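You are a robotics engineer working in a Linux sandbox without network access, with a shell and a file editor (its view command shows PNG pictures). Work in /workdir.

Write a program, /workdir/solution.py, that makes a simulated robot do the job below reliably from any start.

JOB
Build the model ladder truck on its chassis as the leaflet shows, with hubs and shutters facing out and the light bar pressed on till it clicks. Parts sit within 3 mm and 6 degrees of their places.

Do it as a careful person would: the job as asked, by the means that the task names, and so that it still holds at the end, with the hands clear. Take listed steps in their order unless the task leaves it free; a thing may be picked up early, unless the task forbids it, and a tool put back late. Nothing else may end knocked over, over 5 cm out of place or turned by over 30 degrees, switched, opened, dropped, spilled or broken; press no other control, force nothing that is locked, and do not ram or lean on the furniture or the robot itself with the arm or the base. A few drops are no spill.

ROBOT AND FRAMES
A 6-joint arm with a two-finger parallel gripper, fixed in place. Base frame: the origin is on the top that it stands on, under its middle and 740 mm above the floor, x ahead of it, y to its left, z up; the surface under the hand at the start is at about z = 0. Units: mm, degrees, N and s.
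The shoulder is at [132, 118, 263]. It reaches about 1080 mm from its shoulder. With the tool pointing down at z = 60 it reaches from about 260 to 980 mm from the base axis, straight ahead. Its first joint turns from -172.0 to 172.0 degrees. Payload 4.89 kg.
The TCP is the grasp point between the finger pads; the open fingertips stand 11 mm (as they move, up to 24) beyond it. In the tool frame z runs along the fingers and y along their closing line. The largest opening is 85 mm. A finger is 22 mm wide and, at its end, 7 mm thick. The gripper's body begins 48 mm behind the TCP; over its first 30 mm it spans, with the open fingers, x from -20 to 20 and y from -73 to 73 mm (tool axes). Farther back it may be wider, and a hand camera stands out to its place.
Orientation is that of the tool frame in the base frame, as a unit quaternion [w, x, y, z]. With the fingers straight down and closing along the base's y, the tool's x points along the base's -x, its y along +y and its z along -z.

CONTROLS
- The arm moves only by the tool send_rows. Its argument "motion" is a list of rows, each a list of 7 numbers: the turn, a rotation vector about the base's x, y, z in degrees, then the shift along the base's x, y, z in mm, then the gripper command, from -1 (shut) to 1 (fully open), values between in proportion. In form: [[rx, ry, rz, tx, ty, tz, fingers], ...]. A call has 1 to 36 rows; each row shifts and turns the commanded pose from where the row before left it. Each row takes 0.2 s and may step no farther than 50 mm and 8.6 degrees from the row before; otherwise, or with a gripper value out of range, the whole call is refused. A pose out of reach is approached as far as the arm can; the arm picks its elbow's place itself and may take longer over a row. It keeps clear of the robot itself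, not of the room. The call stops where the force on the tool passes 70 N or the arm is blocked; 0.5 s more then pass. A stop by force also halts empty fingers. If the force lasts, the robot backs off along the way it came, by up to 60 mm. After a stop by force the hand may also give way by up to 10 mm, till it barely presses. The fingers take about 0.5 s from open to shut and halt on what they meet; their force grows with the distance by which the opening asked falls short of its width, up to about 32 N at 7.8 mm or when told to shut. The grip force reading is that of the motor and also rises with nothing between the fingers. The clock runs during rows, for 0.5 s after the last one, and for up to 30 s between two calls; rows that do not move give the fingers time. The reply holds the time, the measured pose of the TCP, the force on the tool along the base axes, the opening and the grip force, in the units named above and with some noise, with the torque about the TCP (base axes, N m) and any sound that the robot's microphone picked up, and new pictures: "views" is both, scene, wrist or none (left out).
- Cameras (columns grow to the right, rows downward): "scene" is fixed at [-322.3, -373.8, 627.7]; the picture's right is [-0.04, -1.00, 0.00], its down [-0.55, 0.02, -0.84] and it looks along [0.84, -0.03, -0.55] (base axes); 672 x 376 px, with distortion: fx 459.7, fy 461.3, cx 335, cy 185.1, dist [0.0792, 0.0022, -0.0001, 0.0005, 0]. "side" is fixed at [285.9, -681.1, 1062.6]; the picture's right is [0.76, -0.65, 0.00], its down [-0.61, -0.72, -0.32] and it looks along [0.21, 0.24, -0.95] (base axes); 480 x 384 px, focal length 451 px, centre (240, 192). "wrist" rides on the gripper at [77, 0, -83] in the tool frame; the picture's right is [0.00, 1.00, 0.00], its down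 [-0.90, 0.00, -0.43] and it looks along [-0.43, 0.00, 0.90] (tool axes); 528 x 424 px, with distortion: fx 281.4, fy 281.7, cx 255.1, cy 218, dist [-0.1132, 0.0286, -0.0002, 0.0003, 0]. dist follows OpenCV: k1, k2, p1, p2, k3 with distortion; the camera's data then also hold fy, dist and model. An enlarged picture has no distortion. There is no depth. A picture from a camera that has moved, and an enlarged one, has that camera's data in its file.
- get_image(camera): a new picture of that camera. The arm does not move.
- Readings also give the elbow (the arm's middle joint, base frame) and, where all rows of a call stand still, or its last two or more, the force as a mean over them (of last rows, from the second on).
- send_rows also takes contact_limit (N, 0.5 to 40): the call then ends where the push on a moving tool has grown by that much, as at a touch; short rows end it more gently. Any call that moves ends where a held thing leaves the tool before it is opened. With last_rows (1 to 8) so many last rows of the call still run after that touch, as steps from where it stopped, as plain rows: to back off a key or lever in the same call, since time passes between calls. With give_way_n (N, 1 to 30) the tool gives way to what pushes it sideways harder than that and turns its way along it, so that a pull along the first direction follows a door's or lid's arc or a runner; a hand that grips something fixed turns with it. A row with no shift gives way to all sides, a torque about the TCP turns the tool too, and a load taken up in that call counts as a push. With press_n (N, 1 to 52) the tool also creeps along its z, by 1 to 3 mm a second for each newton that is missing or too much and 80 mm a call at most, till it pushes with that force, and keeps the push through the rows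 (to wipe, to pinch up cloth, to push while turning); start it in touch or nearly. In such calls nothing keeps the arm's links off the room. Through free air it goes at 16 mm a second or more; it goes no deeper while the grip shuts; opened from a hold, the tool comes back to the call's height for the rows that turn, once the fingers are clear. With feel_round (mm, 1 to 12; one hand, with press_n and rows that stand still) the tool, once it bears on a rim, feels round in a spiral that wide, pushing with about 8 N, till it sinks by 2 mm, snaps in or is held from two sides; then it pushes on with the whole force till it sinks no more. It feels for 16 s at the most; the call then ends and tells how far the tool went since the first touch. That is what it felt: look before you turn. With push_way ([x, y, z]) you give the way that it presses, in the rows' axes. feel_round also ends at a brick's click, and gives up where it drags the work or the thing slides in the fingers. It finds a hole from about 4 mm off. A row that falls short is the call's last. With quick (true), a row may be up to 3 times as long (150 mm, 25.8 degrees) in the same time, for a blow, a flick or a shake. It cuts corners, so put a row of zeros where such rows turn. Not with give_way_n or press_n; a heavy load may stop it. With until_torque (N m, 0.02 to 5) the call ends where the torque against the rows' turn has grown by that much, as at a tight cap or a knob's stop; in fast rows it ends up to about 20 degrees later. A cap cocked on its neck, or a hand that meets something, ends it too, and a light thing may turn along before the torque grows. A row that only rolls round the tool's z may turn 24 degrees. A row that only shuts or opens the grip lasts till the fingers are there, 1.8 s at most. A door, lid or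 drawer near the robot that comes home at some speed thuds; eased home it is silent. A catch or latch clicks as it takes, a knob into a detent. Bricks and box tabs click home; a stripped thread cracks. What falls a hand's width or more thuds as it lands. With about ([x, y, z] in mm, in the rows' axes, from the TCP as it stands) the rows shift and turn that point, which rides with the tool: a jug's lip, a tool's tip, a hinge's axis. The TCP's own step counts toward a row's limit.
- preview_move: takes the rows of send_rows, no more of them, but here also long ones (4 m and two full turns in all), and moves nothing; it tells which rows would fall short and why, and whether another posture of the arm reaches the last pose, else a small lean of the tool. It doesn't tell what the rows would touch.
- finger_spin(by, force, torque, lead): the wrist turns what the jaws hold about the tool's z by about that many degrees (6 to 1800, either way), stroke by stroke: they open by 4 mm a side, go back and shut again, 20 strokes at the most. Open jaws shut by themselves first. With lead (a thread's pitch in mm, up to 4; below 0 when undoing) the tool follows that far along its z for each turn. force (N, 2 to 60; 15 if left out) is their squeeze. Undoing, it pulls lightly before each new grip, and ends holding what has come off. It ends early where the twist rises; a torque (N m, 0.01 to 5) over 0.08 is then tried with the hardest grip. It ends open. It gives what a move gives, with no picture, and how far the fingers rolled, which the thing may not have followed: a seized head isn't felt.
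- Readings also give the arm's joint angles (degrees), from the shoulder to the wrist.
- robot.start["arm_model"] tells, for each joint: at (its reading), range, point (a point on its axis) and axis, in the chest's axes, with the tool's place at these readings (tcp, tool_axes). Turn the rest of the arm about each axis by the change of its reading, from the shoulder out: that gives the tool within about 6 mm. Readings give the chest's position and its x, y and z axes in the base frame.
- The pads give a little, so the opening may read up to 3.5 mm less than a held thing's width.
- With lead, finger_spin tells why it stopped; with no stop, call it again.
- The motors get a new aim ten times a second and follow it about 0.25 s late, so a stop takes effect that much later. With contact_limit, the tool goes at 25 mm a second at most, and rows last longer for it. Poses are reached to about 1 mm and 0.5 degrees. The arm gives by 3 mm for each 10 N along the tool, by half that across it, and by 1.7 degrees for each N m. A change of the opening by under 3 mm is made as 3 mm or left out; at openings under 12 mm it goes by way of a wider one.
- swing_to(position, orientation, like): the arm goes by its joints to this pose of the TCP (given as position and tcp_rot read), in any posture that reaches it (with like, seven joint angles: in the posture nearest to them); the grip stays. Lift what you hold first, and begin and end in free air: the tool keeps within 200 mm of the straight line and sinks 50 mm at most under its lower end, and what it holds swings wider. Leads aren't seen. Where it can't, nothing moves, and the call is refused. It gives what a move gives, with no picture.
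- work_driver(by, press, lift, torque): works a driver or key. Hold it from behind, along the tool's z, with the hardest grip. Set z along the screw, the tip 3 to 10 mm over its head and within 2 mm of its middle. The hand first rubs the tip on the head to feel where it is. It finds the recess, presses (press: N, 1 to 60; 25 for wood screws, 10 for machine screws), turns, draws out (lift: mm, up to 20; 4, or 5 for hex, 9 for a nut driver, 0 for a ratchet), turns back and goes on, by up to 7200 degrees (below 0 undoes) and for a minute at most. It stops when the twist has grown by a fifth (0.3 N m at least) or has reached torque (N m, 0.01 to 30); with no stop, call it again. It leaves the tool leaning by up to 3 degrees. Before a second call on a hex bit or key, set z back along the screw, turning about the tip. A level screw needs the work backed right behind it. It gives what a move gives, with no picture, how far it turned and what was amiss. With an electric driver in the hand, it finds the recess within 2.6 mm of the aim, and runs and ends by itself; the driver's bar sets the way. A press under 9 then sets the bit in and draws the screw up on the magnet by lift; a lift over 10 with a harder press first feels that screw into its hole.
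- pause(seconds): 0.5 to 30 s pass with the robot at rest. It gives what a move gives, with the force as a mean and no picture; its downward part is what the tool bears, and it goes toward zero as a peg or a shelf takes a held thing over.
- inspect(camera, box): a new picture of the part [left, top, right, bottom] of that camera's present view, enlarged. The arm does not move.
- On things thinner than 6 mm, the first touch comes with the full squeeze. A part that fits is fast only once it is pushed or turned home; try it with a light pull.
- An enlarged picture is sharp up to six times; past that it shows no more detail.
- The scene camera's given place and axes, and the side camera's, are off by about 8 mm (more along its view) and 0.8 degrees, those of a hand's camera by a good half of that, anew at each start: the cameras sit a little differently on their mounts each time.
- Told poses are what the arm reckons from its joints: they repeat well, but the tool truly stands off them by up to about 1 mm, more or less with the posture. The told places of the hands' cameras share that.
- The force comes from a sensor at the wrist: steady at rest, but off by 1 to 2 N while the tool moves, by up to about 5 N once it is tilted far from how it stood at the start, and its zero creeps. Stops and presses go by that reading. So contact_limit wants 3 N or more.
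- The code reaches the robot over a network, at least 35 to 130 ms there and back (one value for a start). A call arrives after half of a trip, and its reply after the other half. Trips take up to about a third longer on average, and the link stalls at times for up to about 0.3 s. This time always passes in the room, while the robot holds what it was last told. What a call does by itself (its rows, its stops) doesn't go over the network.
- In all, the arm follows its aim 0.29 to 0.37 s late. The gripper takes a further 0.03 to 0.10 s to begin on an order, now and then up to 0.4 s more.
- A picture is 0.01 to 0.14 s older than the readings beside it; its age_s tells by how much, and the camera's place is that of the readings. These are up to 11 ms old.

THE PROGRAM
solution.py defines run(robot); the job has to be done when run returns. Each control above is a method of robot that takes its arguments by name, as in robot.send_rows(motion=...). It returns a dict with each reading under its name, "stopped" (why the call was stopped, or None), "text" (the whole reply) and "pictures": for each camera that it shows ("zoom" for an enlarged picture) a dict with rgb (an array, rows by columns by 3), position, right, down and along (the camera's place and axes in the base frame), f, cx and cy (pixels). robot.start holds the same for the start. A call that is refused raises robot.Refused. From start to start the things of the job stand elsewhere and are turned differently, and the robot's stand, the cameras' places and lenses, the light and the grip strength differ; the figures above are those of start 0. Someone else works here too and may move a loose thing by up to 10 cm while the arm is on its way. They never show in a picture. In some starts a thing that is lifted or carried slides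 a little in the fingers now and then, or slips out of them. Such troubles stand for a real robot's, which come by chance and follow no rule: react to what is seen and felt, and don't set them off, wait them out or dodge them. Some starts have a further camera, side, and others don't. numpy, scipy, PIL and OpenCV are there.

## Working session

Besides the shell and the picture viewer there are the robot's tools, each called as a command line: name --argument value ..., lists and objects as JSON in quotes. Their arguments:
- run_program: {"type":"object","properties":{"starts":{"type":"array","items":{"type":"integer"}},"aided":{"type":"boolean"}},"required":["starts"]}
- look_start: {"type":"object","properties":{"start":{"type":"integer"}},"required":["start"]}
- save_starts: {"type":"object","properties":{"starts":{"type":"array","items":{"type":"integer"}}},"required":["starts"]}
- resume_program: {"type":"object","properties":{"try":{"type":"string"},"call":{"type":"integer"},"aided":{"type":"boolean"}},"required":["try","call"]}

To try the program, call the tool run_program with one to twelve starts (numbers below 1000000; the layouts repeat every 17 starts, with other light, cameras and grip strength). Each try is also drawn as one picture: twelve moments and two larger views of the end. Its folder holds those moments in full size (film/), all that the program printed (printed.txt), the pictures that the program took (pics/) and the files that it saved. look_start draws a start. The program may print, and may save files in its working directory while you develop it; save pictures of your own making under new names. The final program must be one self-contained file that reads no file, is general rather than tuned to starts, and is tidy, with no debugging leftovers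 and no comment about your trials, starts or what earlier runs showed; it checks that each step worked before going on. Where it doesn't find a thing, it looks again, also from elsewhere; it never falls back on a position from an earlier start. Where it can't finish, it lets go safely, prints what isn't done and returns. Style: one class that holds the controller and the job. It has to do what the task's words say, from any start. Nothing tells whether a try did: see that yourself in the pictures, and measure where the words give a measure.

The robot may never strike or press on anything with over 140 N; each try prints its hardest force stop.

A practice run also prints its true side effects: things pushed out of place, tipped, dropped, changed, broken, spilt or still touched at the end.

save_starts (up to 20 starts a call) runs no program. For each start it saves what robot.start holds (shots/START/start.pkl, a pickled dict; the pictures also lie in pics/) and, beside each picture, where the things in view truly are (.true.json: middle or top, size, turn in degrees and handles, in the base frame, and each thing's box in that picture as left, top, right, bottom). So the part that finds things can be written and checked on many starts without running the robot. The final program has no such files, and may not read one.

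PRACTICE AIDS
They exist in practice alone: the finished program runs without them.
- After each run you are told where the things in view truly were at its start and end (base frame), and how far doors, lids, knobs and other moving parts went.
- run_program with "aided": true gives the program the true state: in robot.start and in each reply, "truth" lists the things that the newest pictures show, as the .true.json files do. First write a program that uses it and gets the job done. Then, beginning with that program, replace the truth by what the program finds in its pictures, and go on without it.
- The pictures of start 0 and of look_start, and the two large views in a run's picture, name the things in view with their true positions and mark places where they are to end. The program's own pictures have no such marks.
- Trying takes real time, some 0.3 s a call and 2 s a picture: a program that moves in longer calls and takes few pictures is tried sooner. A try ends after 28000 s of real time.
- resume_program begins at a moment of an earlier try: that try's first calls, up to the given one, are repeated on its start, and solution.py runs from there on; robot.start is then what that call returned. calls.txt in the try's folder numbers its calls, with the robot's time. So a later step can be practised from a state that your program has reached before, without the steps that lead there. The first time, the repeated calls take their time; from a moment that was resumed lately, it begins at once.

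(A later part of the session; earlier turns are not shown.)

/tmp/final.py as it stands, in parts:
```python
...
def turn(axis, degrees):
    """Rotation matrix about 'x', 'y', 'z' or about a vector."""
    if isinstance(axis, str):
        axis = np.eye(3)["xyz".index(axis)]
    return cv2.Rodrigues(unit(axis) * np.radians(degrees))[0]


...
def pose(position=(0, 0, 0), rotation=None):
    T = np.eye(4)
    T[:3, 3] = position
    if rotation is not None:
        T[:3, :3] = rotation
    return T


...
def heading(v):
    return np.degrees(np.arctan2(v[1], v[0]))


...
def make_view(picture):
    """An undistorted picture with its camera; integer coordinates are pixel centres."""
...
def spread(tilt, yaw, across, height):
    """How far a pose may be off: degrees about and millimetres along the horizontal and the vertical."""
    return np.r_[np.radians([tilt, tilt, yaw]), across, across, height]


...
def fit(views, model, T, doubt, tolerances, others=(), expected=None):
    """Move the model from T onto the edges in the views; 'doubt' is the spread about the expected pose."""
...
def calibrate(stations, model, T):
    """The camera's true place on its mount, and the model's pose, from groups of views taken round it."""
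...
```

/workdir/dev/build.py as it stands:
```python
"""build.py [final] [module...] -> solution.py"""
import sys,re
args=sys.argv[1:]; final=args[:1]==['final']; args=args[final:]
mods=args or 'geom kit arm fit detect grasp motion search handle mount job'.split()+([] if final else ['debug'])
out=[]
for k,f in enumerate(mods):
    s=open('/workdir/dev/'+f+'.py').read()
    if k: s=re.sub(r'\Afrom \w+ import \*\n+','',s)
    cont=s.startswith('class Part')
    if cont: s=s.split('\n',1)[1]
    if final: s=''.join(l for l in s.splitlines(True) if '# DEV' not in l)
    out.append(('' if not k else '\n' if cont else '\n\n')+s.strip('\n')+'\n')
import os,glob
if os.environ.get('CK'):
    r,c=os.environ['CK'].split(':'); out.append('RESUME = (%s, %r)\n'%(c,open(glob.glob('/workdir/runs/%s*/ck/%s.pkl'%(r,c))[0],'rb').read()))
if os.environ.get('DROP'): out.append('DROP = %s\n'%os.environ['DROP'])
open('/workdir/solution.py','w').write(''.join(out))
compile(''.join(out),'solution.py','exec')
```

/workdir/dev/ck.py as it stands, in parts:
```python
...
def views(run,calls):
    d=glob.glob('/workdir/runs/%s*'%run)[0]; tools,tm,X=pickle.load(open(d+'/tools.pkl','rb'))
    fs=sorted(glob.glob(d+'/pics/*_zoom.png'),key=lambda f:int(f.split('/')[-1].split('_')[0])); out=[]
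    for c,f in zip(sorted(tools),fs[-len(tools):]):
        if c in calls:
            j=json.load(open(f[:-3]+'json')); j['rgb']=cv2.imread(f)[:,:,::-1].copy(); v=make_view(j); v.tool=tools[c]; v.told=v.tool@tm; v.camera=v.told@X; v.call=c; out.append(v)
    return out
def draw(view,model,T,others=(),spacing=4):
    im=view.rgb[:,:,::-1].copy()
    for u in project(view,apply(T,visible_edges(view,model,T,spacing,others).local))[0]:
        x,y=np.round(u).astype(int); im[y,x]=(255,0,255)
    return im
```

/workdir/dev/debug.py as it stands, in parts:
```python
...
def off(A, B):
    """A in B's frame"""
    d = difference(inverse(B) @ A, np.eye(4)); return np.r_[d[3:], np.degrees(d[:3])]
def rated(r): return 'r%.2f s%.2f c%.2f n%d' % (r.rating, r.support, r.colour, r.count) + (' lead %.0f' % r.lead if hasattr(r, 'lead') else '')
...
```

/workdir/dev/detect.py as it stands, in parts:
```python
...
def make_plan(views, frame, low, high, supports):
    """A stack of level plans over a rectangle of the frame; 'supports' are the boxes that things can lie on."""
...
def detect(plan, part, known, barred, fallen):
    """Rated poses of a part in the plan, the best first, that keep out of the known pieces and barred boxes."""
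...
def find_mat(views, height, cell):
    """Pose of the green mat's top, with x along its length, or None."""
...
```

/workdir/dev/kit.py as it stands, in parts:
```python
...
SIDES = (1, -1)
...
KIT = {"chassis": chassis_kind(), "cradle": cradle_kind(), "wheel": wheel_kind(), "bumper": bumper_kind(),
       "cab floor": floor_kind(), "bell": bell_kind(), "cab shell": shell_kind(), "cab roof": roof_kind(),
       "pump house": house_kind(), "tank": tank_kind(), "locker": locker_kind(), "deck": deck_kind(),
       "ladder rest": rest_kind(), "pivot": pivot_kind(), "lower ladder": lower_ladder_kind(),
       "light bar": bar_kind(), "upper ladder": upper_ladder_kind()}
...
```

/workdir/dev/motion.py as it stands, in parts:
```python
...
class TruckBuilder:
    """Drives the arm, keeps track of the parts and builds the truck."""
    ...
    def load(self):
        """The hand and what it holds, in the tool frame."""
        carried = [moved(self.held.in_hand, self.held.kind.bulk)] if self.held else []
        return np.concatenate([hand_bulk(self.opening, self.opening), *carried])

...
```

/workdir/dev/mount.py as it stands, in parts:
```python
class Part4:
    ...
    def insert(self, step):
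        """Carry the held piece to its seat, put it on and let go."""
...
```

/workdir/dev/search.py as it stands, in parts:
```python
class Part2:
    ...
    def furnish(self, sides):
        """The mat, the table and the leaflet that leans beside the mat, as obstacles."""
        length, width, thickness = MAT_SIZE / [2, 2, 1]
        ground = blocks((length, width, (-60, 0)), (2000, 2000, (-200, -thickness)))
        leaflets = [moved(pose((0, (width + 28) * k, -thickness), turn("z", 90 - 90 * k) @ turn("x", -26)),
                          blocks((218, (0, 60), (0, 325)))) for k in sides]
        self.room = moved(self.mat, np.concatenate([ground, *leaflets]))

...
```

run_program --starts '[117,118,119,120,121,122]' --aided true

```text
start 117: the program ran to its end; ended at 1967 s after 1353 calls; force stops 0; side effects: none; picture: runs/031_start117/film.png
truly, at the start (base frame, mm): model truck chassis middle [554.0, -393.0, 34.0], turned -45.0 degrees; model wheel middle [415.0, -399.0, 23.0], turned -45.0 degrees; model wheel middle [459.0, -443.0, 23.0], turned -45.0 degrees; model wheel middle [503.0, -487.0, 23.0], turned -45.0 degrees; model wheel middle [547.0, -531.0, 23.0], turned -45.0 degrees; silver bumper middle [458.0, -223.0, 18.0], turned 170.0 degrees; cab floor middle [380.0, -197.0, 24.0], turned -45.0 degrees; red cab shell middle [183.0, -282.0, 28.0], turned 139.0 degrees; white cab roof middle [253.0, -391.0, 18.0], turned 153.0 degrees; silver pump house middle [337.0, -99.0, 30.0], turned 8.0 degrees; blue water tank middle [801.0, -546.0, 26.0], turned 53.0 degrees; red side locker middle [715.0, -579.0, 23.0], turned -45.0 degrees; red side locker middle [681.0, -613.0, 23.0], turned -45.0 degrees; silver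 top deck middle [668.0, -714.0, 17.0], turned -43.0 degrees; yellow ladder pivot middle [583.0, -732.0, 24.0], turned 85.0 degrees; black ladder rest middle [330.0, -361.0, 22.0], turned 81.0 degrees
truly, at the end (base frame, mm): model truck chassis middle [554.0, -393.0, 34.0], turned -45.0 degrees; model wheel middle [486.0, -360.0, 37.0], turned -45.0 degrees; model wheel middle [520.0, -325.0, 37.0], turned 135.0 degrees; model wheel middle [574.0, -447.0, 37.0], turned 135.0 degrees; model wheel middle [608.0, -413.0, 37.0], turned -45.0 degrees; silver bumper middle [475.0, -314.0, 48.0], turned -45.0 degrees; cab floor middle [503.0, -342.0, 68.0], turned -45.0 degrees; red cab shell middle [503.0, -342.0, 75.0], turned -45.0 degrees; white cab roof middle [503.0, -342.0, 99.0], turned -45.0 degrees; silver pump house middle [537.0, -376.0, 74.0], turned -45.0 degrees; blue water tank middle [591.0, -430.0, 70.0], turned -45.0 degrees; red side locker middle [607.0, -414.0, 67.0], turned 135.0 degrees; red side locker middle [576.0, -446.0, 67.0], turned -45.0 degrees; silver top deck middle [591.0, -431.0, 89.0], turned -45.0 degrees; yellow ladder pivot middle [615.0, -453.0, 105.0], turned 135.0 degrees; black ladder rest middle [537.0, -376.0, 102.0], turned -45.0 degrees
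At the wheel: the wheel was dropped.
At the bell: the bell was dropped.
At the cab roof: the cab roof was dropped.
At the tank: the tank was dropped.
At the locker: the locker was dropped.
At the locker: the locker was dropped.
At the locker: the hand met something 8 mm before its goal.
While recovering: the arm stopped 6 mm short: out of reach.
At the light bar: the light bar was dropped.
The truck is built.

start 118: the program ran to its end; ended at 2112 s after 1476 calls; force stops 0; side effects: none; picture: runs/031_start118/film.png
truly, at the start (base frame, mm): model truck chassis middle [625.0, -393.0, 34.0], turned -45.0 degrees; model wheel middle [486.0, -399.0, 23.0], turned -45.0 degrees; model wheel middle [530.0, -443.0, 23.0], turned -45.0 degrees; model wheel middle [573.0, -487.0, 23.0], turned -45.0 degrees; model wheel middle [617.0, -531.0, 23.0], turned -45.0 degrees; silver bumper middle [452.0, -269.0, 18.0], turned 102.0 degrees; cab floor middle [343.0, -173.0, 24.0], turned 7.0 degrees; red cab shell middle [365.0, -349.0, 28.0], turned 135.0 degrees; white cab roof middle [480.0, -153.0, 18.0], turned 72.0 degrees; silver pump house middle [305.0, -395.0, 30.0], turned 129.0 degrees; blue water tank middle [884.0, -564.0, 26.0], turned -165.0 degrees; red side locker middle [786.0, -579.0, 23.0], turned -45.0 degrees; red side locker middle [752.0, -613.0, 23.0], turned -45.0 degrees; silver top deck middle [646.0, -659.0, 17.0], turned -136.0 degrees; yellow ladder pivot middle [711.0, -739.0, 24.0], turned 4.0 degrees; black ladder rest middle [361.0, -452.0, 22.0], turned -25.0 degrees
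truly, at the end (base frame, mm): model truck chassis middle [625.0, -393.0, 34.0], turned -45.0 degrees; model wheel middle [557.0, -359.0, 37.0], turned -45.0 degrees; model wheel middle [591.0, -325.0, 37.0], turned 135.0 degrees; model wheel middle [679.0, -413.0, 37.0], turned -45.0 degrees; model wheel middle [645.0, -447.0, 37.0], turned 135.0 degrees; silver bumper middle [546.0, -314.0, 48.0], turned -46.0 degrees; cab floor middle [575.0, -342.0, 68.0], turned -45.0 degrees; red cab shell middle [575.0, -342.0, 75.0], turned -45.0 degrees; white cab roof middle [575.0, -343.0, 99.0], turned -45.0 degrees; silver pump house middle [608.0, -376.0, 74.0], turned -45.0 degrees; blue water tank middle [662.0, -430.0, 70.0], turned -45.0 degrees; red side locker middle [678.0, -414.0, 67.0], turned 135.0 degrees; red side locker middle [646.0, -445.0, 67.0], turned -45.0 degrees; silver top deck middle [661.0, -429.0, 89.0], turned -45.0 degrees; yellow ladder pivot middle [684.0, -452.0, 105.0], turned -45.0 degrees; black ladder rest middle [609.0, -375.0, 102.0], turned -45.0 degrees
At the wheel: the wheel was dropped.
At the wheel: the wheel was dropped.
At the bumper: the bumper was dropped.
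At the cab shell: the cab shell was dropped.
At the cab roof: the cab roof was dropped.
At the tank: the tank was dropped.
At the locker: the locker was dropped.
At the ladder rest: the ladder rest was dropped.
At the lower ladder: the lower ladder was dropped.
The truck is built.

start 119: the program ran to its end; ended at 1823 s after 1305 calls; force stops 0; side effects: none; picture: runs/031_start119/film.png
truly, at the start (base frame, mm): model truck chassis middle [590.0, -358.0, 34.0], turned -45.0 degrees; model wheel middle [450.0, -364.0, 23.0], turned -45.0 degrees; model wheel middle [494.0, -408.0, 23.0], turned -45.0 degrees; model wheel middle [538.0, -452.0, 23.0], turned -45.0 degrees; model wheel middle [582.0, -496.0, 23.0], turned -45.0 degrees; silver bumper middle [367.0, -85.0, 18.0], turned -142.0 degrees; cab floor middle [467.0, -180.0, 24.0], turned 180.0 degrees; red cab shell middle [385.0, -260.0, 28.0], turned -62.0 degrees; white cab roof middle [227.0, -309.0, 18.0], turned -110.0 degrees; silver pump house middle [195.0, -228.0, 30.0], turned 103.0 degrees; blue water tank middle [791.0, -503.0, 26.0], turned -45.0 degrees; red side locker middle [750.0, -544.0, 23.0], turned -45.0 degrees; red side locker middle [668.0, -575.0, 23.0], turned 62.0 degrees; silver top deck middle [714.0, -715.0, 17.0], turned 100.0 degrees; yellow ladder pivot middle [533.0, -604.0, 24.0], turned -31.0 degrees; black ladder rest middle [337.0, -106.0, 22.0], turned 40.0 degrees
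truly, at the end (base frame, mm): model truck chassis middle [590.0, -358.0, 34.0], turned -45.0 degrees; model wheel middle [522.0, -324.0, 37.0], turned -45.0 degrees; model wheel middle [556.0, -290.0, 37.0], turned 135.0 degrees; model wheel middle [610.0, -411.0, 37.0], turned 135.0 degrees; model wheel middle [644.0, -377.0, 37.0], turned -45.0 degrees; silver bumper middle [511.0, -278.0, 48.0], turned -45.0 degrees; cab floor middle [539.0, -307.0, 68.0], turned -45.0 degrees; red cab shell middle [539.0, -306.0, 75.0], turned -45.0 degrees; white cab roof middle [540.0, -307.0, 99.0], turned -45.0 degrees; silver pump house middle [573.0, -340.0, 74.0], turned 135.0 degrees; blue water tank middle [627.0, -395.0, 70.0], turned -45.0 degrees; red side locker middle [642.0, -378.0, 67.0], turned 135.0 degrees; red side locker middle [611.0, -410.0, 67.0], turned -45.0 degrees; silver top deck middle [627.0, -395.0, 89.0], turned -45.0 degrees; yellow ladder pivot middle [650.0, -418.0, 105.0], turned -46.0 degrees; black ladder rest middle [573.0, -340.0, 102.0], turned 134.0 degrees
At the bumper: the bumper was dropped.
At the cab floor: the cab floor was dropped.
At the cab shell: the cab shell was dropped.
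At the cab roof: the cab roof was dropped.
At the locker: the locker was dropped.
At the locker: the locker was dropped.
At the deck: the deck was dropped.
At the pivot: the pivot was dropped.
At the lower ladder: the lower ladder was dropped.
At the upper ladder: the upper ladder was dropped.
The truck is built.

start 120: the program ran to its end; ended at 763 s after 581 calls; force stops 0; side effects: none; picture: runs/031_start120/film.png
truly, at the start (base frame, mm): model truck chassis middle [590.0, -358.0, 34.0], turned -45.0 degrees; model wheel middle [450.0, -364.0, 23.0], turned -45.0 degrees; model wheel middle [494.0, -408.0, 23.0], turned -45.0 degrees; model wheel middle [538.0, -452.0, 23.0], turned -45.0 degrees; model wheel middle [582.0, -496.0, 23.0], turned -45.0 degrees; silver bumper middle [447.0, -215.0, 18.0], turned -23.0 degrees; cab floor middle [409.0, -93.0, 24.0], turned -95.0 degrees; red cab shell middle [271.0, -155.0, 28.0], turned -153.0 degrees; white cab roof middle [336.0, -231.0, 18.0], turned 115.0 degrees; silver pump house middle [409.0, -287.0, 30.0], turned -45.0 degrees; blue water tank middle [848.0, -508.0, 26.0], turned -9.0 degrees; red side locker middle [784.0, -586.0, 23.0], turned -33.0 degrees; red side locker middle [712.0, -508.0, 23.0], turned 41.0 degrees; silver top deck middle [667.0, -627.0, 17.0], turned -45.0 degrees; yellow ladder pivot middle [559.0, -623.0, 24.0], turned -4.0 degrees; black ladder rest middle [346.0, -321.0, 22.0], turned -42.0 degrees
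truly, at the end (base frame, mm): model truck chassis middle [590.0, -358.0, 34.0], turned -45.0 degrees; model wheel middle [522.0, -324.0, 37.0], turned -45.0 degrees; model wheel middle [555.0, -290.0, 37.0], turned 135.0 degrees; model wheel middle [610.0, -411.0, 37.0], turned 135.0 degrees; model wheel middle [643.0, -378.0, 37.0], turned -45.0 degrees; silver bumper middle [510.0, -278.0, 48.0], turned -45.0 degrees; cab floor middle [538.0, -307.0, 68.0], turned -45.0 degrees; red cab shell middle [538.0, -306.0, 75.0], turned -45.0 degrees; white cab roof middle [538.0, -306.0, 99.0], turned -44.0 degrees; silver pump house middle [452.0, -221.0, 30.0], turned 139.0 degrees; blue water tank middle [848.0, -508.0, 26.0], turned -9.0 degrees; red side locker middle [784.0, -586.0, 23.0], turned -34.0 degrees; red side locker middle [712.0, -508.0, 23.0], turned 41.0 degrees; silver top deck middle [667.0, -627.0, 17.0], turned -45.0 degrees; yellow ladder pivot middle [559.0, -623.0, 24.0], turned -4.0 degrees; black ladder rest middle [346.0, -321.0, 22.0], turned -42.0 degrees
At the wheel: the wheel was dropped.
At the bell: the bell is not where it was.
At the cab roof: the cab roof was dropped.
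At the pump house: the pump house was dropped.
While recovering: the hand met something 7 mm before its goal.
While recovering: the hand met something 7 mm before its goal.
While recovering: the hand met something 7 mm before its goal.
While recovering: the hand met something 6 mm before its goal.
Stopped: the hand could not be freed.
Not mounted: pump house, tank, locker, locker, deck, ladder rest, pivot, lower ladder, light bar, upper ladder.

start 121: the program ran to its end; ended at 1968 s after 1344 calls; force stops 0; side effects: none; picture: runs/031_start121/film.png
truly, at the start (base frame, mm): model truck chassis middle [590.0, -428.0, 34.0], turned -45.0 degrees; model wheel middle [450.0, -435.0, 23.0], turned -45.0 degrees; model wheel middle [494.0, -479.0, 23.0], turned -45.0 degrees; model wheel middle [538.0, -522.0, 23.0], turned -45.0 degrees; model wheel middle [582.0, -566.0, 23.0], turned -45.0 degrees; silver bumper middle [276.0, -219.0, 18.0], turned -19.0 degrees; cab floor middle [430.0, -257.0, 24.0], turned 89.0 degrees; red cab shell middle [347.0, -329.0, 28.0], turned -166.0 degrees; white cab roof middle [209.0, -337.0, 18.0], turned -132.0 degrees; silver pump house middle [278.0, -391.0, 30.0], turned 59.0 degrees; blue water tank middle [836.0, -659.0, 26.0], turned -139.0 degrees; red side locker middle [750.0, -614.0, 23.0], turned -45.0 degrees; red side locker middle [716.0, -648.0, 23.0], turned -45.0 degrees; silver top deck middle [667.0, -698.0, 17.0], turned -45.0 degrees; yellow ladder pivot middle [507.0, -674.0, 24.0], turned 172.0 degrees; black ladder rest middle [323.0, -445.0, 22.0], turned 1.0 degrees
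truly, at the end (base frame, mm): model truck chassis middle [590.0, -428.0, 34.0], turned -45.0 degrees; model wheel middle [522.0, -394.0, 37.0], turned -45.0 degrees; model wheel middle [555.0, -361.0, 37.0], turned 135.0 degrees; model wheel middle [610.0, -482.0, 37.0], turned 135.0 degrees; model wheel middle [643.0, -449.0, 37.0], turned -45.0 degrees; silver bumper middle [511.0, -349.0, 48.0], turned -45.0 degrees; cab floor middle [539.0, -378.0, 68.0], turned -45.0 degrees; red cab shell middle [539.0, -378.0, 75.0], turned -45.0 degrees; white cab roof middle [538.0, -378.0, 99.0], turned -45.0 degrees; silver pump house middle [573.0, -411.0, 74.0], turned 135.0 degrees; blue water tank middle [627.0, -465.0, 70.0], turned -45.0 degrees; red side locker middle [611.0, -481.0, 67.0], turned -45.0 degrees; red side locker middle [642.0, -449.0, 67.0], turned 135.0 degrees; silver top deck middle [627.0, -465.0, 89.0], turned -45.0 degrees; yellow ladder pivot middle [649.0, -488.0, 105.0], turned 134.0 degrees; black ladder rest middle [573.0, -411.0, 102.0], turned 134.0 degrees
At the wheel: the wheel was dropped.
At the wheel: the wheel was dropped.
At the cab roof: the cab roof was dropped.
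At the locker: the locker was dropped.
At the deck: the deck was dropped.
At the ladder rest: the ladder rest was dropped.
At the lower ladder: the lower ladder was dropped.
At the light bar: the light bar was dropped.
At the upper ladder: the upper ladder was dropped.
The truck is built.

start 122: the program ran to its end; ended at 204 s after 263 calls; force stops 0; side effects: none; picture: runs/031_start122/film.png
truly, at the start (base frame, mm): model truck chassis middle [590.0, -428.0, 34.0], turned -45.0 degrees; model wheel middle [450.0, -435.0, 23.0], turned -45.0 degrees; model wheel middle [494.0, -479.0, 23.0], turned -45.0 degrees; model wheel middle [538.0, -522.0, 23.0], turned -45.0 degrees; model wheel middle [582.0, -566.0, 23.0], turned -45.0 degrees; silver bumper middle [419.0, -266.0, 18.0], turned -137.0 degrees; cab floor middle [470.0, -176.0, 22.0], turned -74.0 degrees; red cab shell middle [192.0, -352.0, 28.0], turned 49.0 degrees; white cab roof middle [251.0, -288.0, 18.0], turned 64.0 degrees; silver pump house middle [378.0, -139.0, 30.0], turned 135.0 degrees; blue water tank middle [791.0, -574.0, 26.0], turned -45.0 degrees; red side locker middle [827.0, -655.0, 23.0], turned -131.0 degrees; red side locker middle [716.0, -648.0, 23.0], turned -45.0 degrees; silver top deck middle [708.0, -783.0, 17.0], turned 176.0 degrees; yellow ladder pivot middle [649.0, -692.0, 24.0], turned 165.0 degrees; black ladder rest middle [494.0, -663.0, 22.0], turned -136.0 degrees
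truly, at the end (base frame, mm): model truck chassis middle [590.0, -428.0, 34.0], turned -45.0 degrees; model wheel middle [450.0, -435.0, 23.0], turned -45.0 degrees; model wheel middle [494.0, -479.0, 23.0], turned -45.0 degrees; model wheel middle [538.0, -522.0, 23.0], turned -45.0 degrees; model wheel middle [582.0, -566.0, 23.0], turned -45.0 degrees; silver bumper middle [419.0, -266.0, 18.0], turned -137.0 degrees; cab floor middle [470.0, -176.0, 22.0], turned -74.0 degrees; red cab shell middle [192.0, -352.0, 28.0], turned 49.0 degrees; white cab roof middle [251.0, -288.0, 18.0], turned 64.0 degrees; silver pump house middle [378.0, -139.0, 30.0], turned 135.0 degrees; blue water tank middle [791.0, -574.0, 26.0], turned -45.0 degrees; red side locker middle [827.0, -655.0, 23.0], turned -131.0 degrees; red side locker middle [716.0, -648.0, 23.0], turned -45.0 degrees; silver top deck middle [708.0, -783.0, 17.0], turned 176.0 degrees; yellow ladder pivot middle [649.0, -692.0, 24.0], turned 165.0 degrees; black ladder rest middle [494.0, -663.0, 22.0], turned -136.0 degrees
Stopped: the chassis is not to be found.
Not mounted: wheel, wheel, wheel, wheel, bumper, cab floor, bell, cab shell, cab roof, pump house, tank, locker, locker, deck, ladder rest, pivot, lower ladder, light bar, upper ladder.
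```

```bash
cd /workdir; cat runs/031_start122/log.txt | cut -c1-220 | head -30; echo; tail -n 42 runs/031_start120/log.txt | cut -c1-200
```

```text
87 calibrated [-7.51  2.39 -6.6  -2.13  2.7  -1.19] [ 586.14 -438.67   33.14] -42.81 0.35
174 calibrated [-5.93  3.95 -7.39 -1.26  1.43 -0.99] [ 581.71 -438.91   33.97] -43.35 0.34
261 calibrated [ -6.1    9.24 -10.04  -0.59   1.36  -0.19] [ 580.98 -439.72   36.39] -43.98 0.36
261 FAILED Traceback (most recent call last):
  File "solution.py", line 2319, in work
    action()
    ~~~~~~^^
  File "solution.py", line 2296, in build
    self.get_bearings()
    ~~~~~~~~~~~~~~~~~^^
  File "solution.py", line 1662, in get_bearings
    raise RuntimeError("the chassis is not to be found")
RuntimeError: the chassis is not to be found

263 END real 183 s

502 TROUBLE the cab roof was dropped
513 examine cab roof r0.61 s0.65 c0.95 n600 lead 56 [-0.54  0.62  0.68 -0.51  0.61  0.27]
519   truck s0.69 n2317 [-0.5  -0.03  0.35 -0.23  0.02 -0.15]
519 check cab roof r0.50 s0.59 c0.86 n403 lead 36 [-0.39  0.3   0.25  1.43  1.64  0.6 ]
519 ===== pump house
525 examine pump house r0.69 s0.76 c0.90 n496 lead inf [ 0.01 -0.34 -0.06 -0.63 -0.32  0.36]
525 plan w58+14 tip [-0.  0. 20.] dir [ 0.  0. -1.] lean 0 cost 1.12  
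529 pick pump house r0.63 s0.72 c0.88 n218 [-0.09 -0.05 -0.    0.   -0.04 -0.05]
535   shut 58.0 5.3 of 58.0 at [ 0.01  0.31 -0.43 -0.11  0.06  0.27] [0.6 0.1 1. ]
537   hold r0.65 s0.78 c0.83 n184 [0.01 0.1  0.07] [ 0.02 -0.3   0.01] 58.0
540   hold r0.64 s0.69 c0.93 n166 [ 0.06 -0.02 -0.02] [-0.01  0.29 -0.03] 58.0
540   truck s0.77 n331 [ 0.36 -0.14  0.07 -0.02  0.08 -0.09]
544 DROP pump house at [-22.61   0.05  81.88]
544 TROUBLE the pump house was dropped
549   hold r0.17 s0.21 c0.79 n189 [-0.68 -0.01 -0.36] [-0.05  0.51  0.15] 58.8
549   slid 10.0 from s0.21 n189 to r0.26 s0.32 c0.80 n181 [-1.4  0.5  1.7] [ 1.02 11.15 -0.49]
552   more trouble the hand met something 7 mm before its goal
557   hold r0.26 s0.32 c0.81 n181 [-1.25  0.68  1.84] [ 1.14 11.16 -0.57] 58.8
560   more trouble the hand met something 7 mm before its goal
565   hold r0.27 s0.34 c0.81 n181 [-1.22  0.65  1.88] [ 1.18 11.11 -0.58] 58.8
568   more trouble the hand met something 7 mm before its goal
573   hold r0.27 s0.33 c0.80 n183 [-1.37  0.57  1.74] [ 1.09 10.98 -0.57] 58.8
576   more trouble the hand met something 6 mm before its goal
576 FAILED use was dropped

During handling of the above exception, another exception occurred:

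Traceback (most recent call last):
  File "solution.py", line 2319, in work
    action()
    ~~~~~~^^
  File "solution.py", line 2300, in build
    self.mount(step)
    ~~~~~~~~~~^^^^^^
  File "solution.py", line 2259, in mount
    self.recover(step)
    ~~~~~~~~~~~~^^^^^^
  File "solution.py", line 2210, in recover
    raise RuntimeError("the hand could not be freed")
RuntimeError: the hand could not be freed

581 END real 1075 s
```

View /workdir/runs/031_start122/film.png

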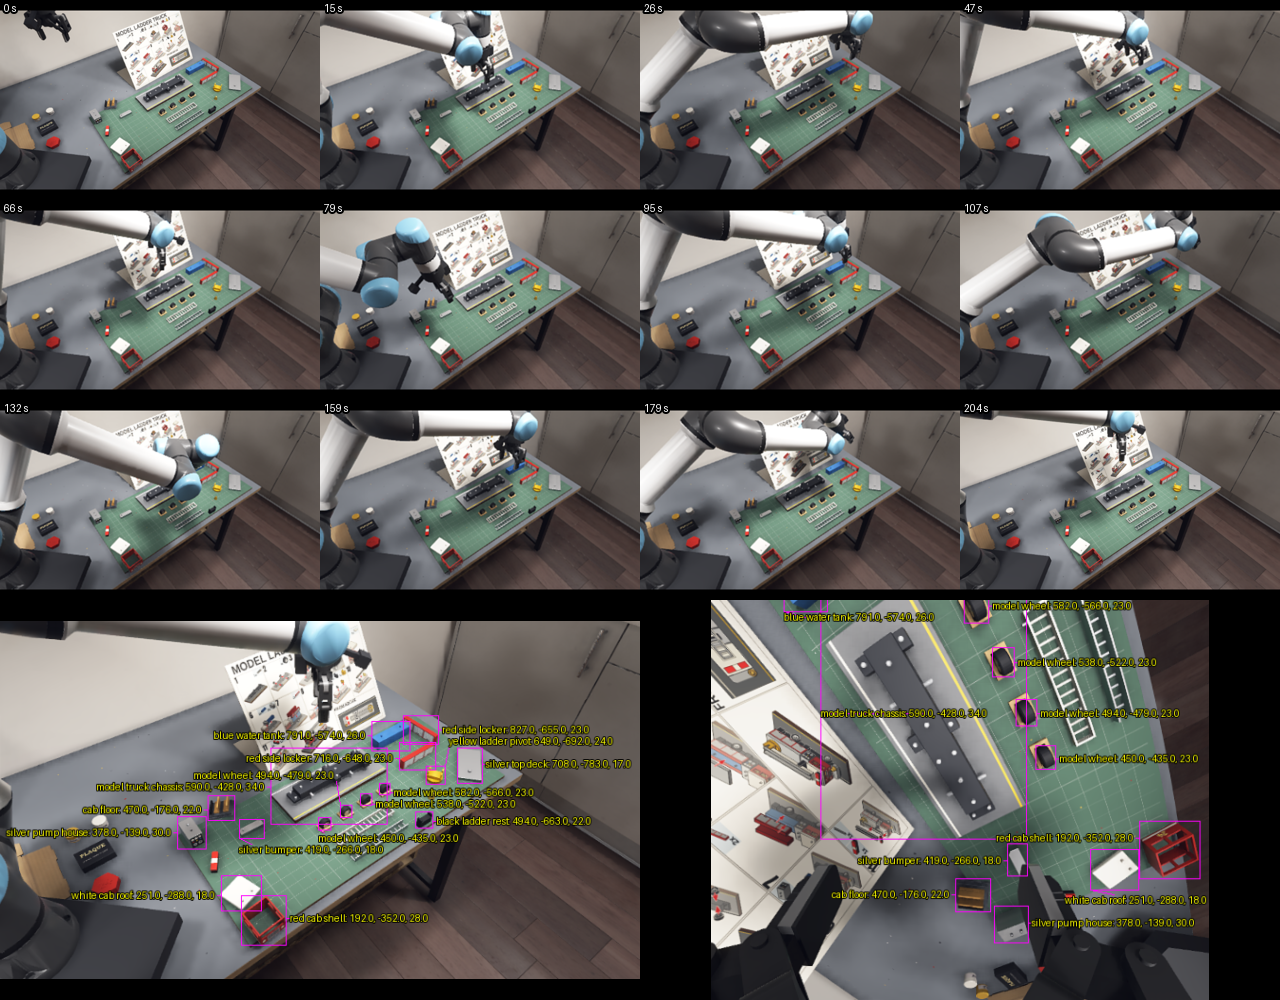

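```bash
cd /workdir && sed -n '/^def calibrate/,$p' dev/fit.py; python dev/build.py; grep -n inspect runs/031_start122/calls.txt | head -36 | awk '{printf "%s ", $1}'; grep -h calibrated runs/02[3-9]*/log.txt runs/031*/log.txt | cut -c1-120; cat > /tmp/b1.py <<'E'
import sys; sys.path.insert(0,'/workdir/dev')
from ck import *
vs=views('031_start122',range(0,88)); print([v.call for v in vs])
d='/workdir/runs/031_start122'
pics=[]
for f in sorted(glob.glob(d+'/pics/000_*.png')):
    j=json.load(open(f[:-3]+'json')); j['rgb']=cv2.imread(f)[:,:,::-1].copy(); pics.append(make_view(j))
print(len(pics))
E
python /tmp/b1.py; ls runs/031_start122/pics | head -5
```

```text
def calibrate(stations, model, T):
    """The camera's true place on its mount, and the model's pose, from groups of views taken round it."""
    mount, wobble = np.eye(4), np.zeros((len(stations), 6))
    doubt = np.r_[spread(0.3, 5, 20, 10), spread(0.6, 0.6, 5, 6), np.tile(spread(0.03, 0.03, 0.3, 0.3), len(stations))]
    first = T
    for tolerance in (8, 6, 4, 3, 2, 1.4, 1, 0.7, 0.5, 0.35):
        groups = [matches_for(views, model, T, tolerance, ()) for views in stations]
        for _ in range(3):
            H = np.diag(doubt ** -2.0)
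            b = -np.r_[difference(T, first), difference(mount, np.eye(4)), wobble.ravel()] / doubt ** 2
            for k, matches in enumerate(groups):
                for match in matches:
                    points, camera = apply(T, match.local), match.view.camera
                    error, weight, gradient = edge_errors(match, points, match.tolerance)
                    own = -np.c_[np.cross(points - camera[:3, 3], gradient), gradient]
                    J = np.zeros((len(error), len(doubt)))
                    J[:, :6] = np.c_[np.cross(points - T[:3, 3], gradient), gradient]
                    J[:, 6:12] = np.c_[own[:, :3] @ match.view.told[:3, :3], own[:, 3:] @ match.view.told[:3, :3]]
                    J[:, 12 + 6 * k:18 + 6 * k] = own
                    weight = weight / (4 * match.tolerance ** 2)
                    H, b = H + J.T @ (J * weight[:, None]), b + J.T @ (weight * error)
            step = np.linalg.solve(H, b)
            T, mount, wobble = nudged(T, step[:6]), nudged(mount, step[6:12]), wobble + step[12:].reshape(-1, 6)
            for views, off in zip(stations, wobble):
                for view in views:
                    view.camera = nudged(view.told @ mount, off)
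    return mount, squared(T)
3:3 6:6 9:9 12:12 15:15 18:18 21:21 24:24 27:27 30:30 33:33 36:36 39:39 42:42 45:45 48:48 51:51 54:54 57:57 60:60 63:63 66:66 67:67 70:70 71:71 74:74 75:75 78:78 79:79 82:82 83:83 86:86 87:87 90:90 93:93 96:96 87 calibrated [ 1.94  0.53  4.05  0.39 -0.77 -0.3 ] [ 660.66 -428.47    8.82] -44.94 0.8
87 calibrated [-1.18  4.17 -6.57 -0.76 -0.02  0.13] [ 625.36 -392.71    8.85] -44.95 0.8
87 calibrated [  3.66   7.   -10.17  -0.29  -0.19  -0.39] [769.89 113.25   8.37] -0.18 0.78
87 calibrated [-1.81  1.06 -3.8  -0.12 -0.7   0.19] [ 660.93 -428.7     8.89] -45.17 0.8
87 calibrated [-1.11  3.91 -6.41 -0.78 -0.03  0.15] [ 625.43 -392.73    8.65] -44.97 0.8
87 calibrated [ 3.56  6.9  -9.81 -0.27 -0.16 -0.43] [769.87 113.33   7.91] -0.13 0.78
87 calibrated [-2.92 -1.93 -3.14  0.49 -0.4   0.09] [ 589.53 -357.81    9.58] -45.28 0.81
87 calibrated [-0.94  1.11  6.69 -0.12 -0.17  0.46] [ 590.07 -358.03    8.94] -45.02 0.78
87 calibrated [ 3.92 -2.08 -5.49 -0.25 -0.11 -0.07] [ 589.91 -357.57    8.37] -45.12 0.79
87 calibrated [ 3.34 -0.23  2.8   0.03 -0.19  0.25] [ 589.57 -428.72    8.69] -45.14 0.8
87 calibrated [ 0.71  0.78  9.79 -0.14 -0.04 -0.05] [ 519.49 -357.21    8.47] -45.0 0.78
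87 calibrated [ 0.61  3.91  7.12  0.38  0.31 -0.04] [ 589.18 -357.57    9.27] -45.17 0.8
87 calibrated [-2.92 -2.19 -2.96  0.48 -0.38  0.1 ] [ 589.56 -357.76    9.2 ] -45.28 0.81
87 calibrated [-2.85  2.89 -2.57  0.59  0.28 -0.38] [ 660.35 -429.5     8.71] -45.05 0.8
87 calibrated [ 3.62 -0.88 -1.59 -0.22 -0.3  -0.41] [ 553.89 -322.53    7.9 ] -45.13 0.78
87 calibrated [ 3.14 -0.72  3.6   0.16 -0.16 -0.14] [ 589.08 -428.88    7.46] -45.14 0.8
87 calibrated [-1.06  1.44  5.46  0.01  0.24  0.04] [ 555.17 -393.35    9.14] -45.02 0.8
87 calibrated [-1.81 -2.51 -2.91  0.33  0.12  0.06] [ 625.34 -392.73    8.65] -45.11 0.8
87 calibrated [-3.79  0.55  1.39  0.24  0.15 -0.1 ] [ 589.83 -358.04    9.15] -45.1 0.8
87 calibrated [-3.64 -2.56  0.03  0.11  0.05 -0.1 ] [ 590.34 -357.76    8.6 ] -45.14 0.8
87 calibrated [ 0.51 -0.35  3.85  0.09 -0.03  0.  ] [ 589.68 -428.22    8.62] -45.04 0.8
87 calibrated [ 1.82  4.86  1.25  0.   -0.21 -0.46] [ 589.91 -428.14    8.84] -45.08 0.78
87 calibrated [ 7.15  2.82 -7.75 -0.14 -0.46 -0.12] [ 589.37 -357.56    8.35] -45.28 0.8
87 calibrated [3.13 0.38 7.84 0.13 0.11 0.53] [ 589.86 -428.93    8.36] -44.96 0.79
87 calibrated [-4.8   5.64 -2.6  -0.35 -0.15 -0.37] [770.45 114.5    8.15] 0.1 0.8
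87 calibrated [ 2.1   2.3   8.71 -0.08 -0.21 -0.12] [ 660.03 -428.04    8.15] -45.12 0.78
90 calibrated [ 7.04  2.88 -1.76 -0.18  0.24  0.28] [ 519.12 -357.45    8.6 ] -45.16 0.75
87 calibrated [  5.93  -0.8  -12.28   0.37  -0.14   0.17] [ 589.87 -357.47    8.38] -45.06 0.8
87 calibrated [  3.78   0.73 -11.89   0.3   -0.14   0.15] [ 660.34 -428.3     8.68] -45.19 0.8
87 calibrated [-3.09 -5.21 -0.5   0.04 -0.23 -0.12] [ 660.29 -428.75    8.9 ] -45.2 0.79
87 calibrated [-5.53 -0.19 -7.13  0.18  0.25 -0.09] [ 624.74 -393.44    8.47] -45.23 0.79
87 calibrated [ 1.89  1.88  4.49 -0.45 -0.21  0.05] [ 553.36 -322.35    8.29] -45.15 0.8
87 calibrated [-1.48  0.02  3.5   0.02  0.26 -0.09] [ 589.48 -428.59    9.39] -45.08 0.78
87 calibrated [ 7.22  1.88 -0.04 -0.14 -0.33  0.12] [ 554.57 -392.44    8.26] -45.15 0.79
87 calibrated [ 2.82 -2.83 -2.97  0.29 -0.35  0.35] [ 625.86 -393.48    9.5 ] -45.27 0.8
87 calibrated [-1.12  1.18 -5.87 -0.46 -0.36  0.34] [ 589.85 -357.4     8.91] -44.98 0.79
87 calibrated [ 4.91 -4.77 -5.82 -0.07 -0.53 -0.1 ] [ 589.25 -357.65    8.48] -45.07 0.77
87 calibrated [  2.45   0.97 -13.86  -0.19  -0.03  -0.1 ] [ 589.48 -428.43    8.18] -45.22 0.8
87 calibrated [-7.51  2.39 -6.6  -2.13  2.7  -1.19] [ 586.14 -438.67   33.14] -42.81 0.35
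174 calibrated [-5.93  3.95 -7.39 -1.26  1.43 -0.99] [ 581.71 -438.91   33.97] -43.35 0.34
261 calibrated [ -6.1    9.24 -10.04  -0.59   1.36  -0.19] [ 580.98 -439.72   36.39] -43.98 0.36
[3, 6, 9, 12, 15, 18, 21, 24, 27, 30, 33, 36, 39, 42, 45, 48, 51, 54, 57, 60, 63, 66, 67, 70, 71, 74, 75, 78, 79, 82, 83, 86, 87]
3
000_scene.json
000_scene.png
000_side.json
000_side.png
000_wrist.json
```

```bash
cd /workdir && cat >> /tmp/b1.py <<'E'
mat=find_mat([pics[0],pics[1],pics[2]],9,8); print(mat[:3,3],heading(mat[:3,0]))
b=TruckBuilder.__new__(TruckBuilder); b.mat=mat; b.furnish(SIDES)
sv=vs[:21]
plan=make_plan(sv,mat,(-300,-200),(300,200),b.room[:1])
found=detect(plan,KIT['chassis'],[],b.room[:0],False)
for r in found: print(rated(r),r.pose[:3,3],heading(r.pose[:3,0]),r.pose[2,:3])
T=found[0].pose; model=KIT['chassis'].model
true=pose((590,-428.4,8.7),turn('z',-45))
st=[vs[k:k+2] for k in range(21,33,2)]
ims=[draw(v,model,true,spacing=1) for s in st for v in s[:1]]
cv2.imwrite('/tmp/m.png',np.vstack([np.hstack([cv2.resize(i,(600,480)) for i in ims[k:k+3]]) for k in (0,3)]))
for T0 in (T,true):
    for v in vs: v.camera=v.told
    m,T1=calibrate(st,model,T0); print(off(m,np.eye(4)),T1[:3,3],fit(sum(st,[]),model,T1,spread(1,1,1,1),[0.35]).support)
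E
python /tmp/b1.py
```

```text
[3, 6, 9, 12, 15, 18, 21, 24, 27, 30, 33, 36, 39, 42, 45, 48, 51, 54, 57, 60, 63, 66, 67, 70, 71, 74, 75, 78, 79, 82, 83, 86, 87]
3
[ 542. -486.    9.] -45.000000000000014
r0.73 s0.81 c0.91 n3119 lead 795 [ 586.35 -442.27    6.26] -44.98184099146235 [-0.   -0.01  1.  ]
r0.60 s0.68 c0.88 n3075 lead 383 [ 581.07 -436.99    6.16] -44.989244818273946 [-0.   -0.01  1.  ]
r0.59 s0.67 c0.88 n2778 lead 383 [ 592.96 -448.99    5.85] -44.93079319955604 [-0.   -0.01  1.  ]
r0.54 s0.64 c0.84 n3187 lead 303 [ 574.24 -430.16    6.08] -44.990818305364364 [-0.01 -0.01  1.  ]
r0.51 s0.65 c0.79 n3237 lead 394 [ 563.06 -418.99    6.23] -44.99714749377106 [-0.   -0.01  1.  ]
[-7.51  2.39 -6.6  -2.13  2.7  -1.19] [ 586.14 -438.67   33.14] 0.3468150910358103
[ 9.54 -5.93 -5.32  0.08  0.29  0.3 ] [ 588.56 -428.61    8.42] 0.7940394908311689
```

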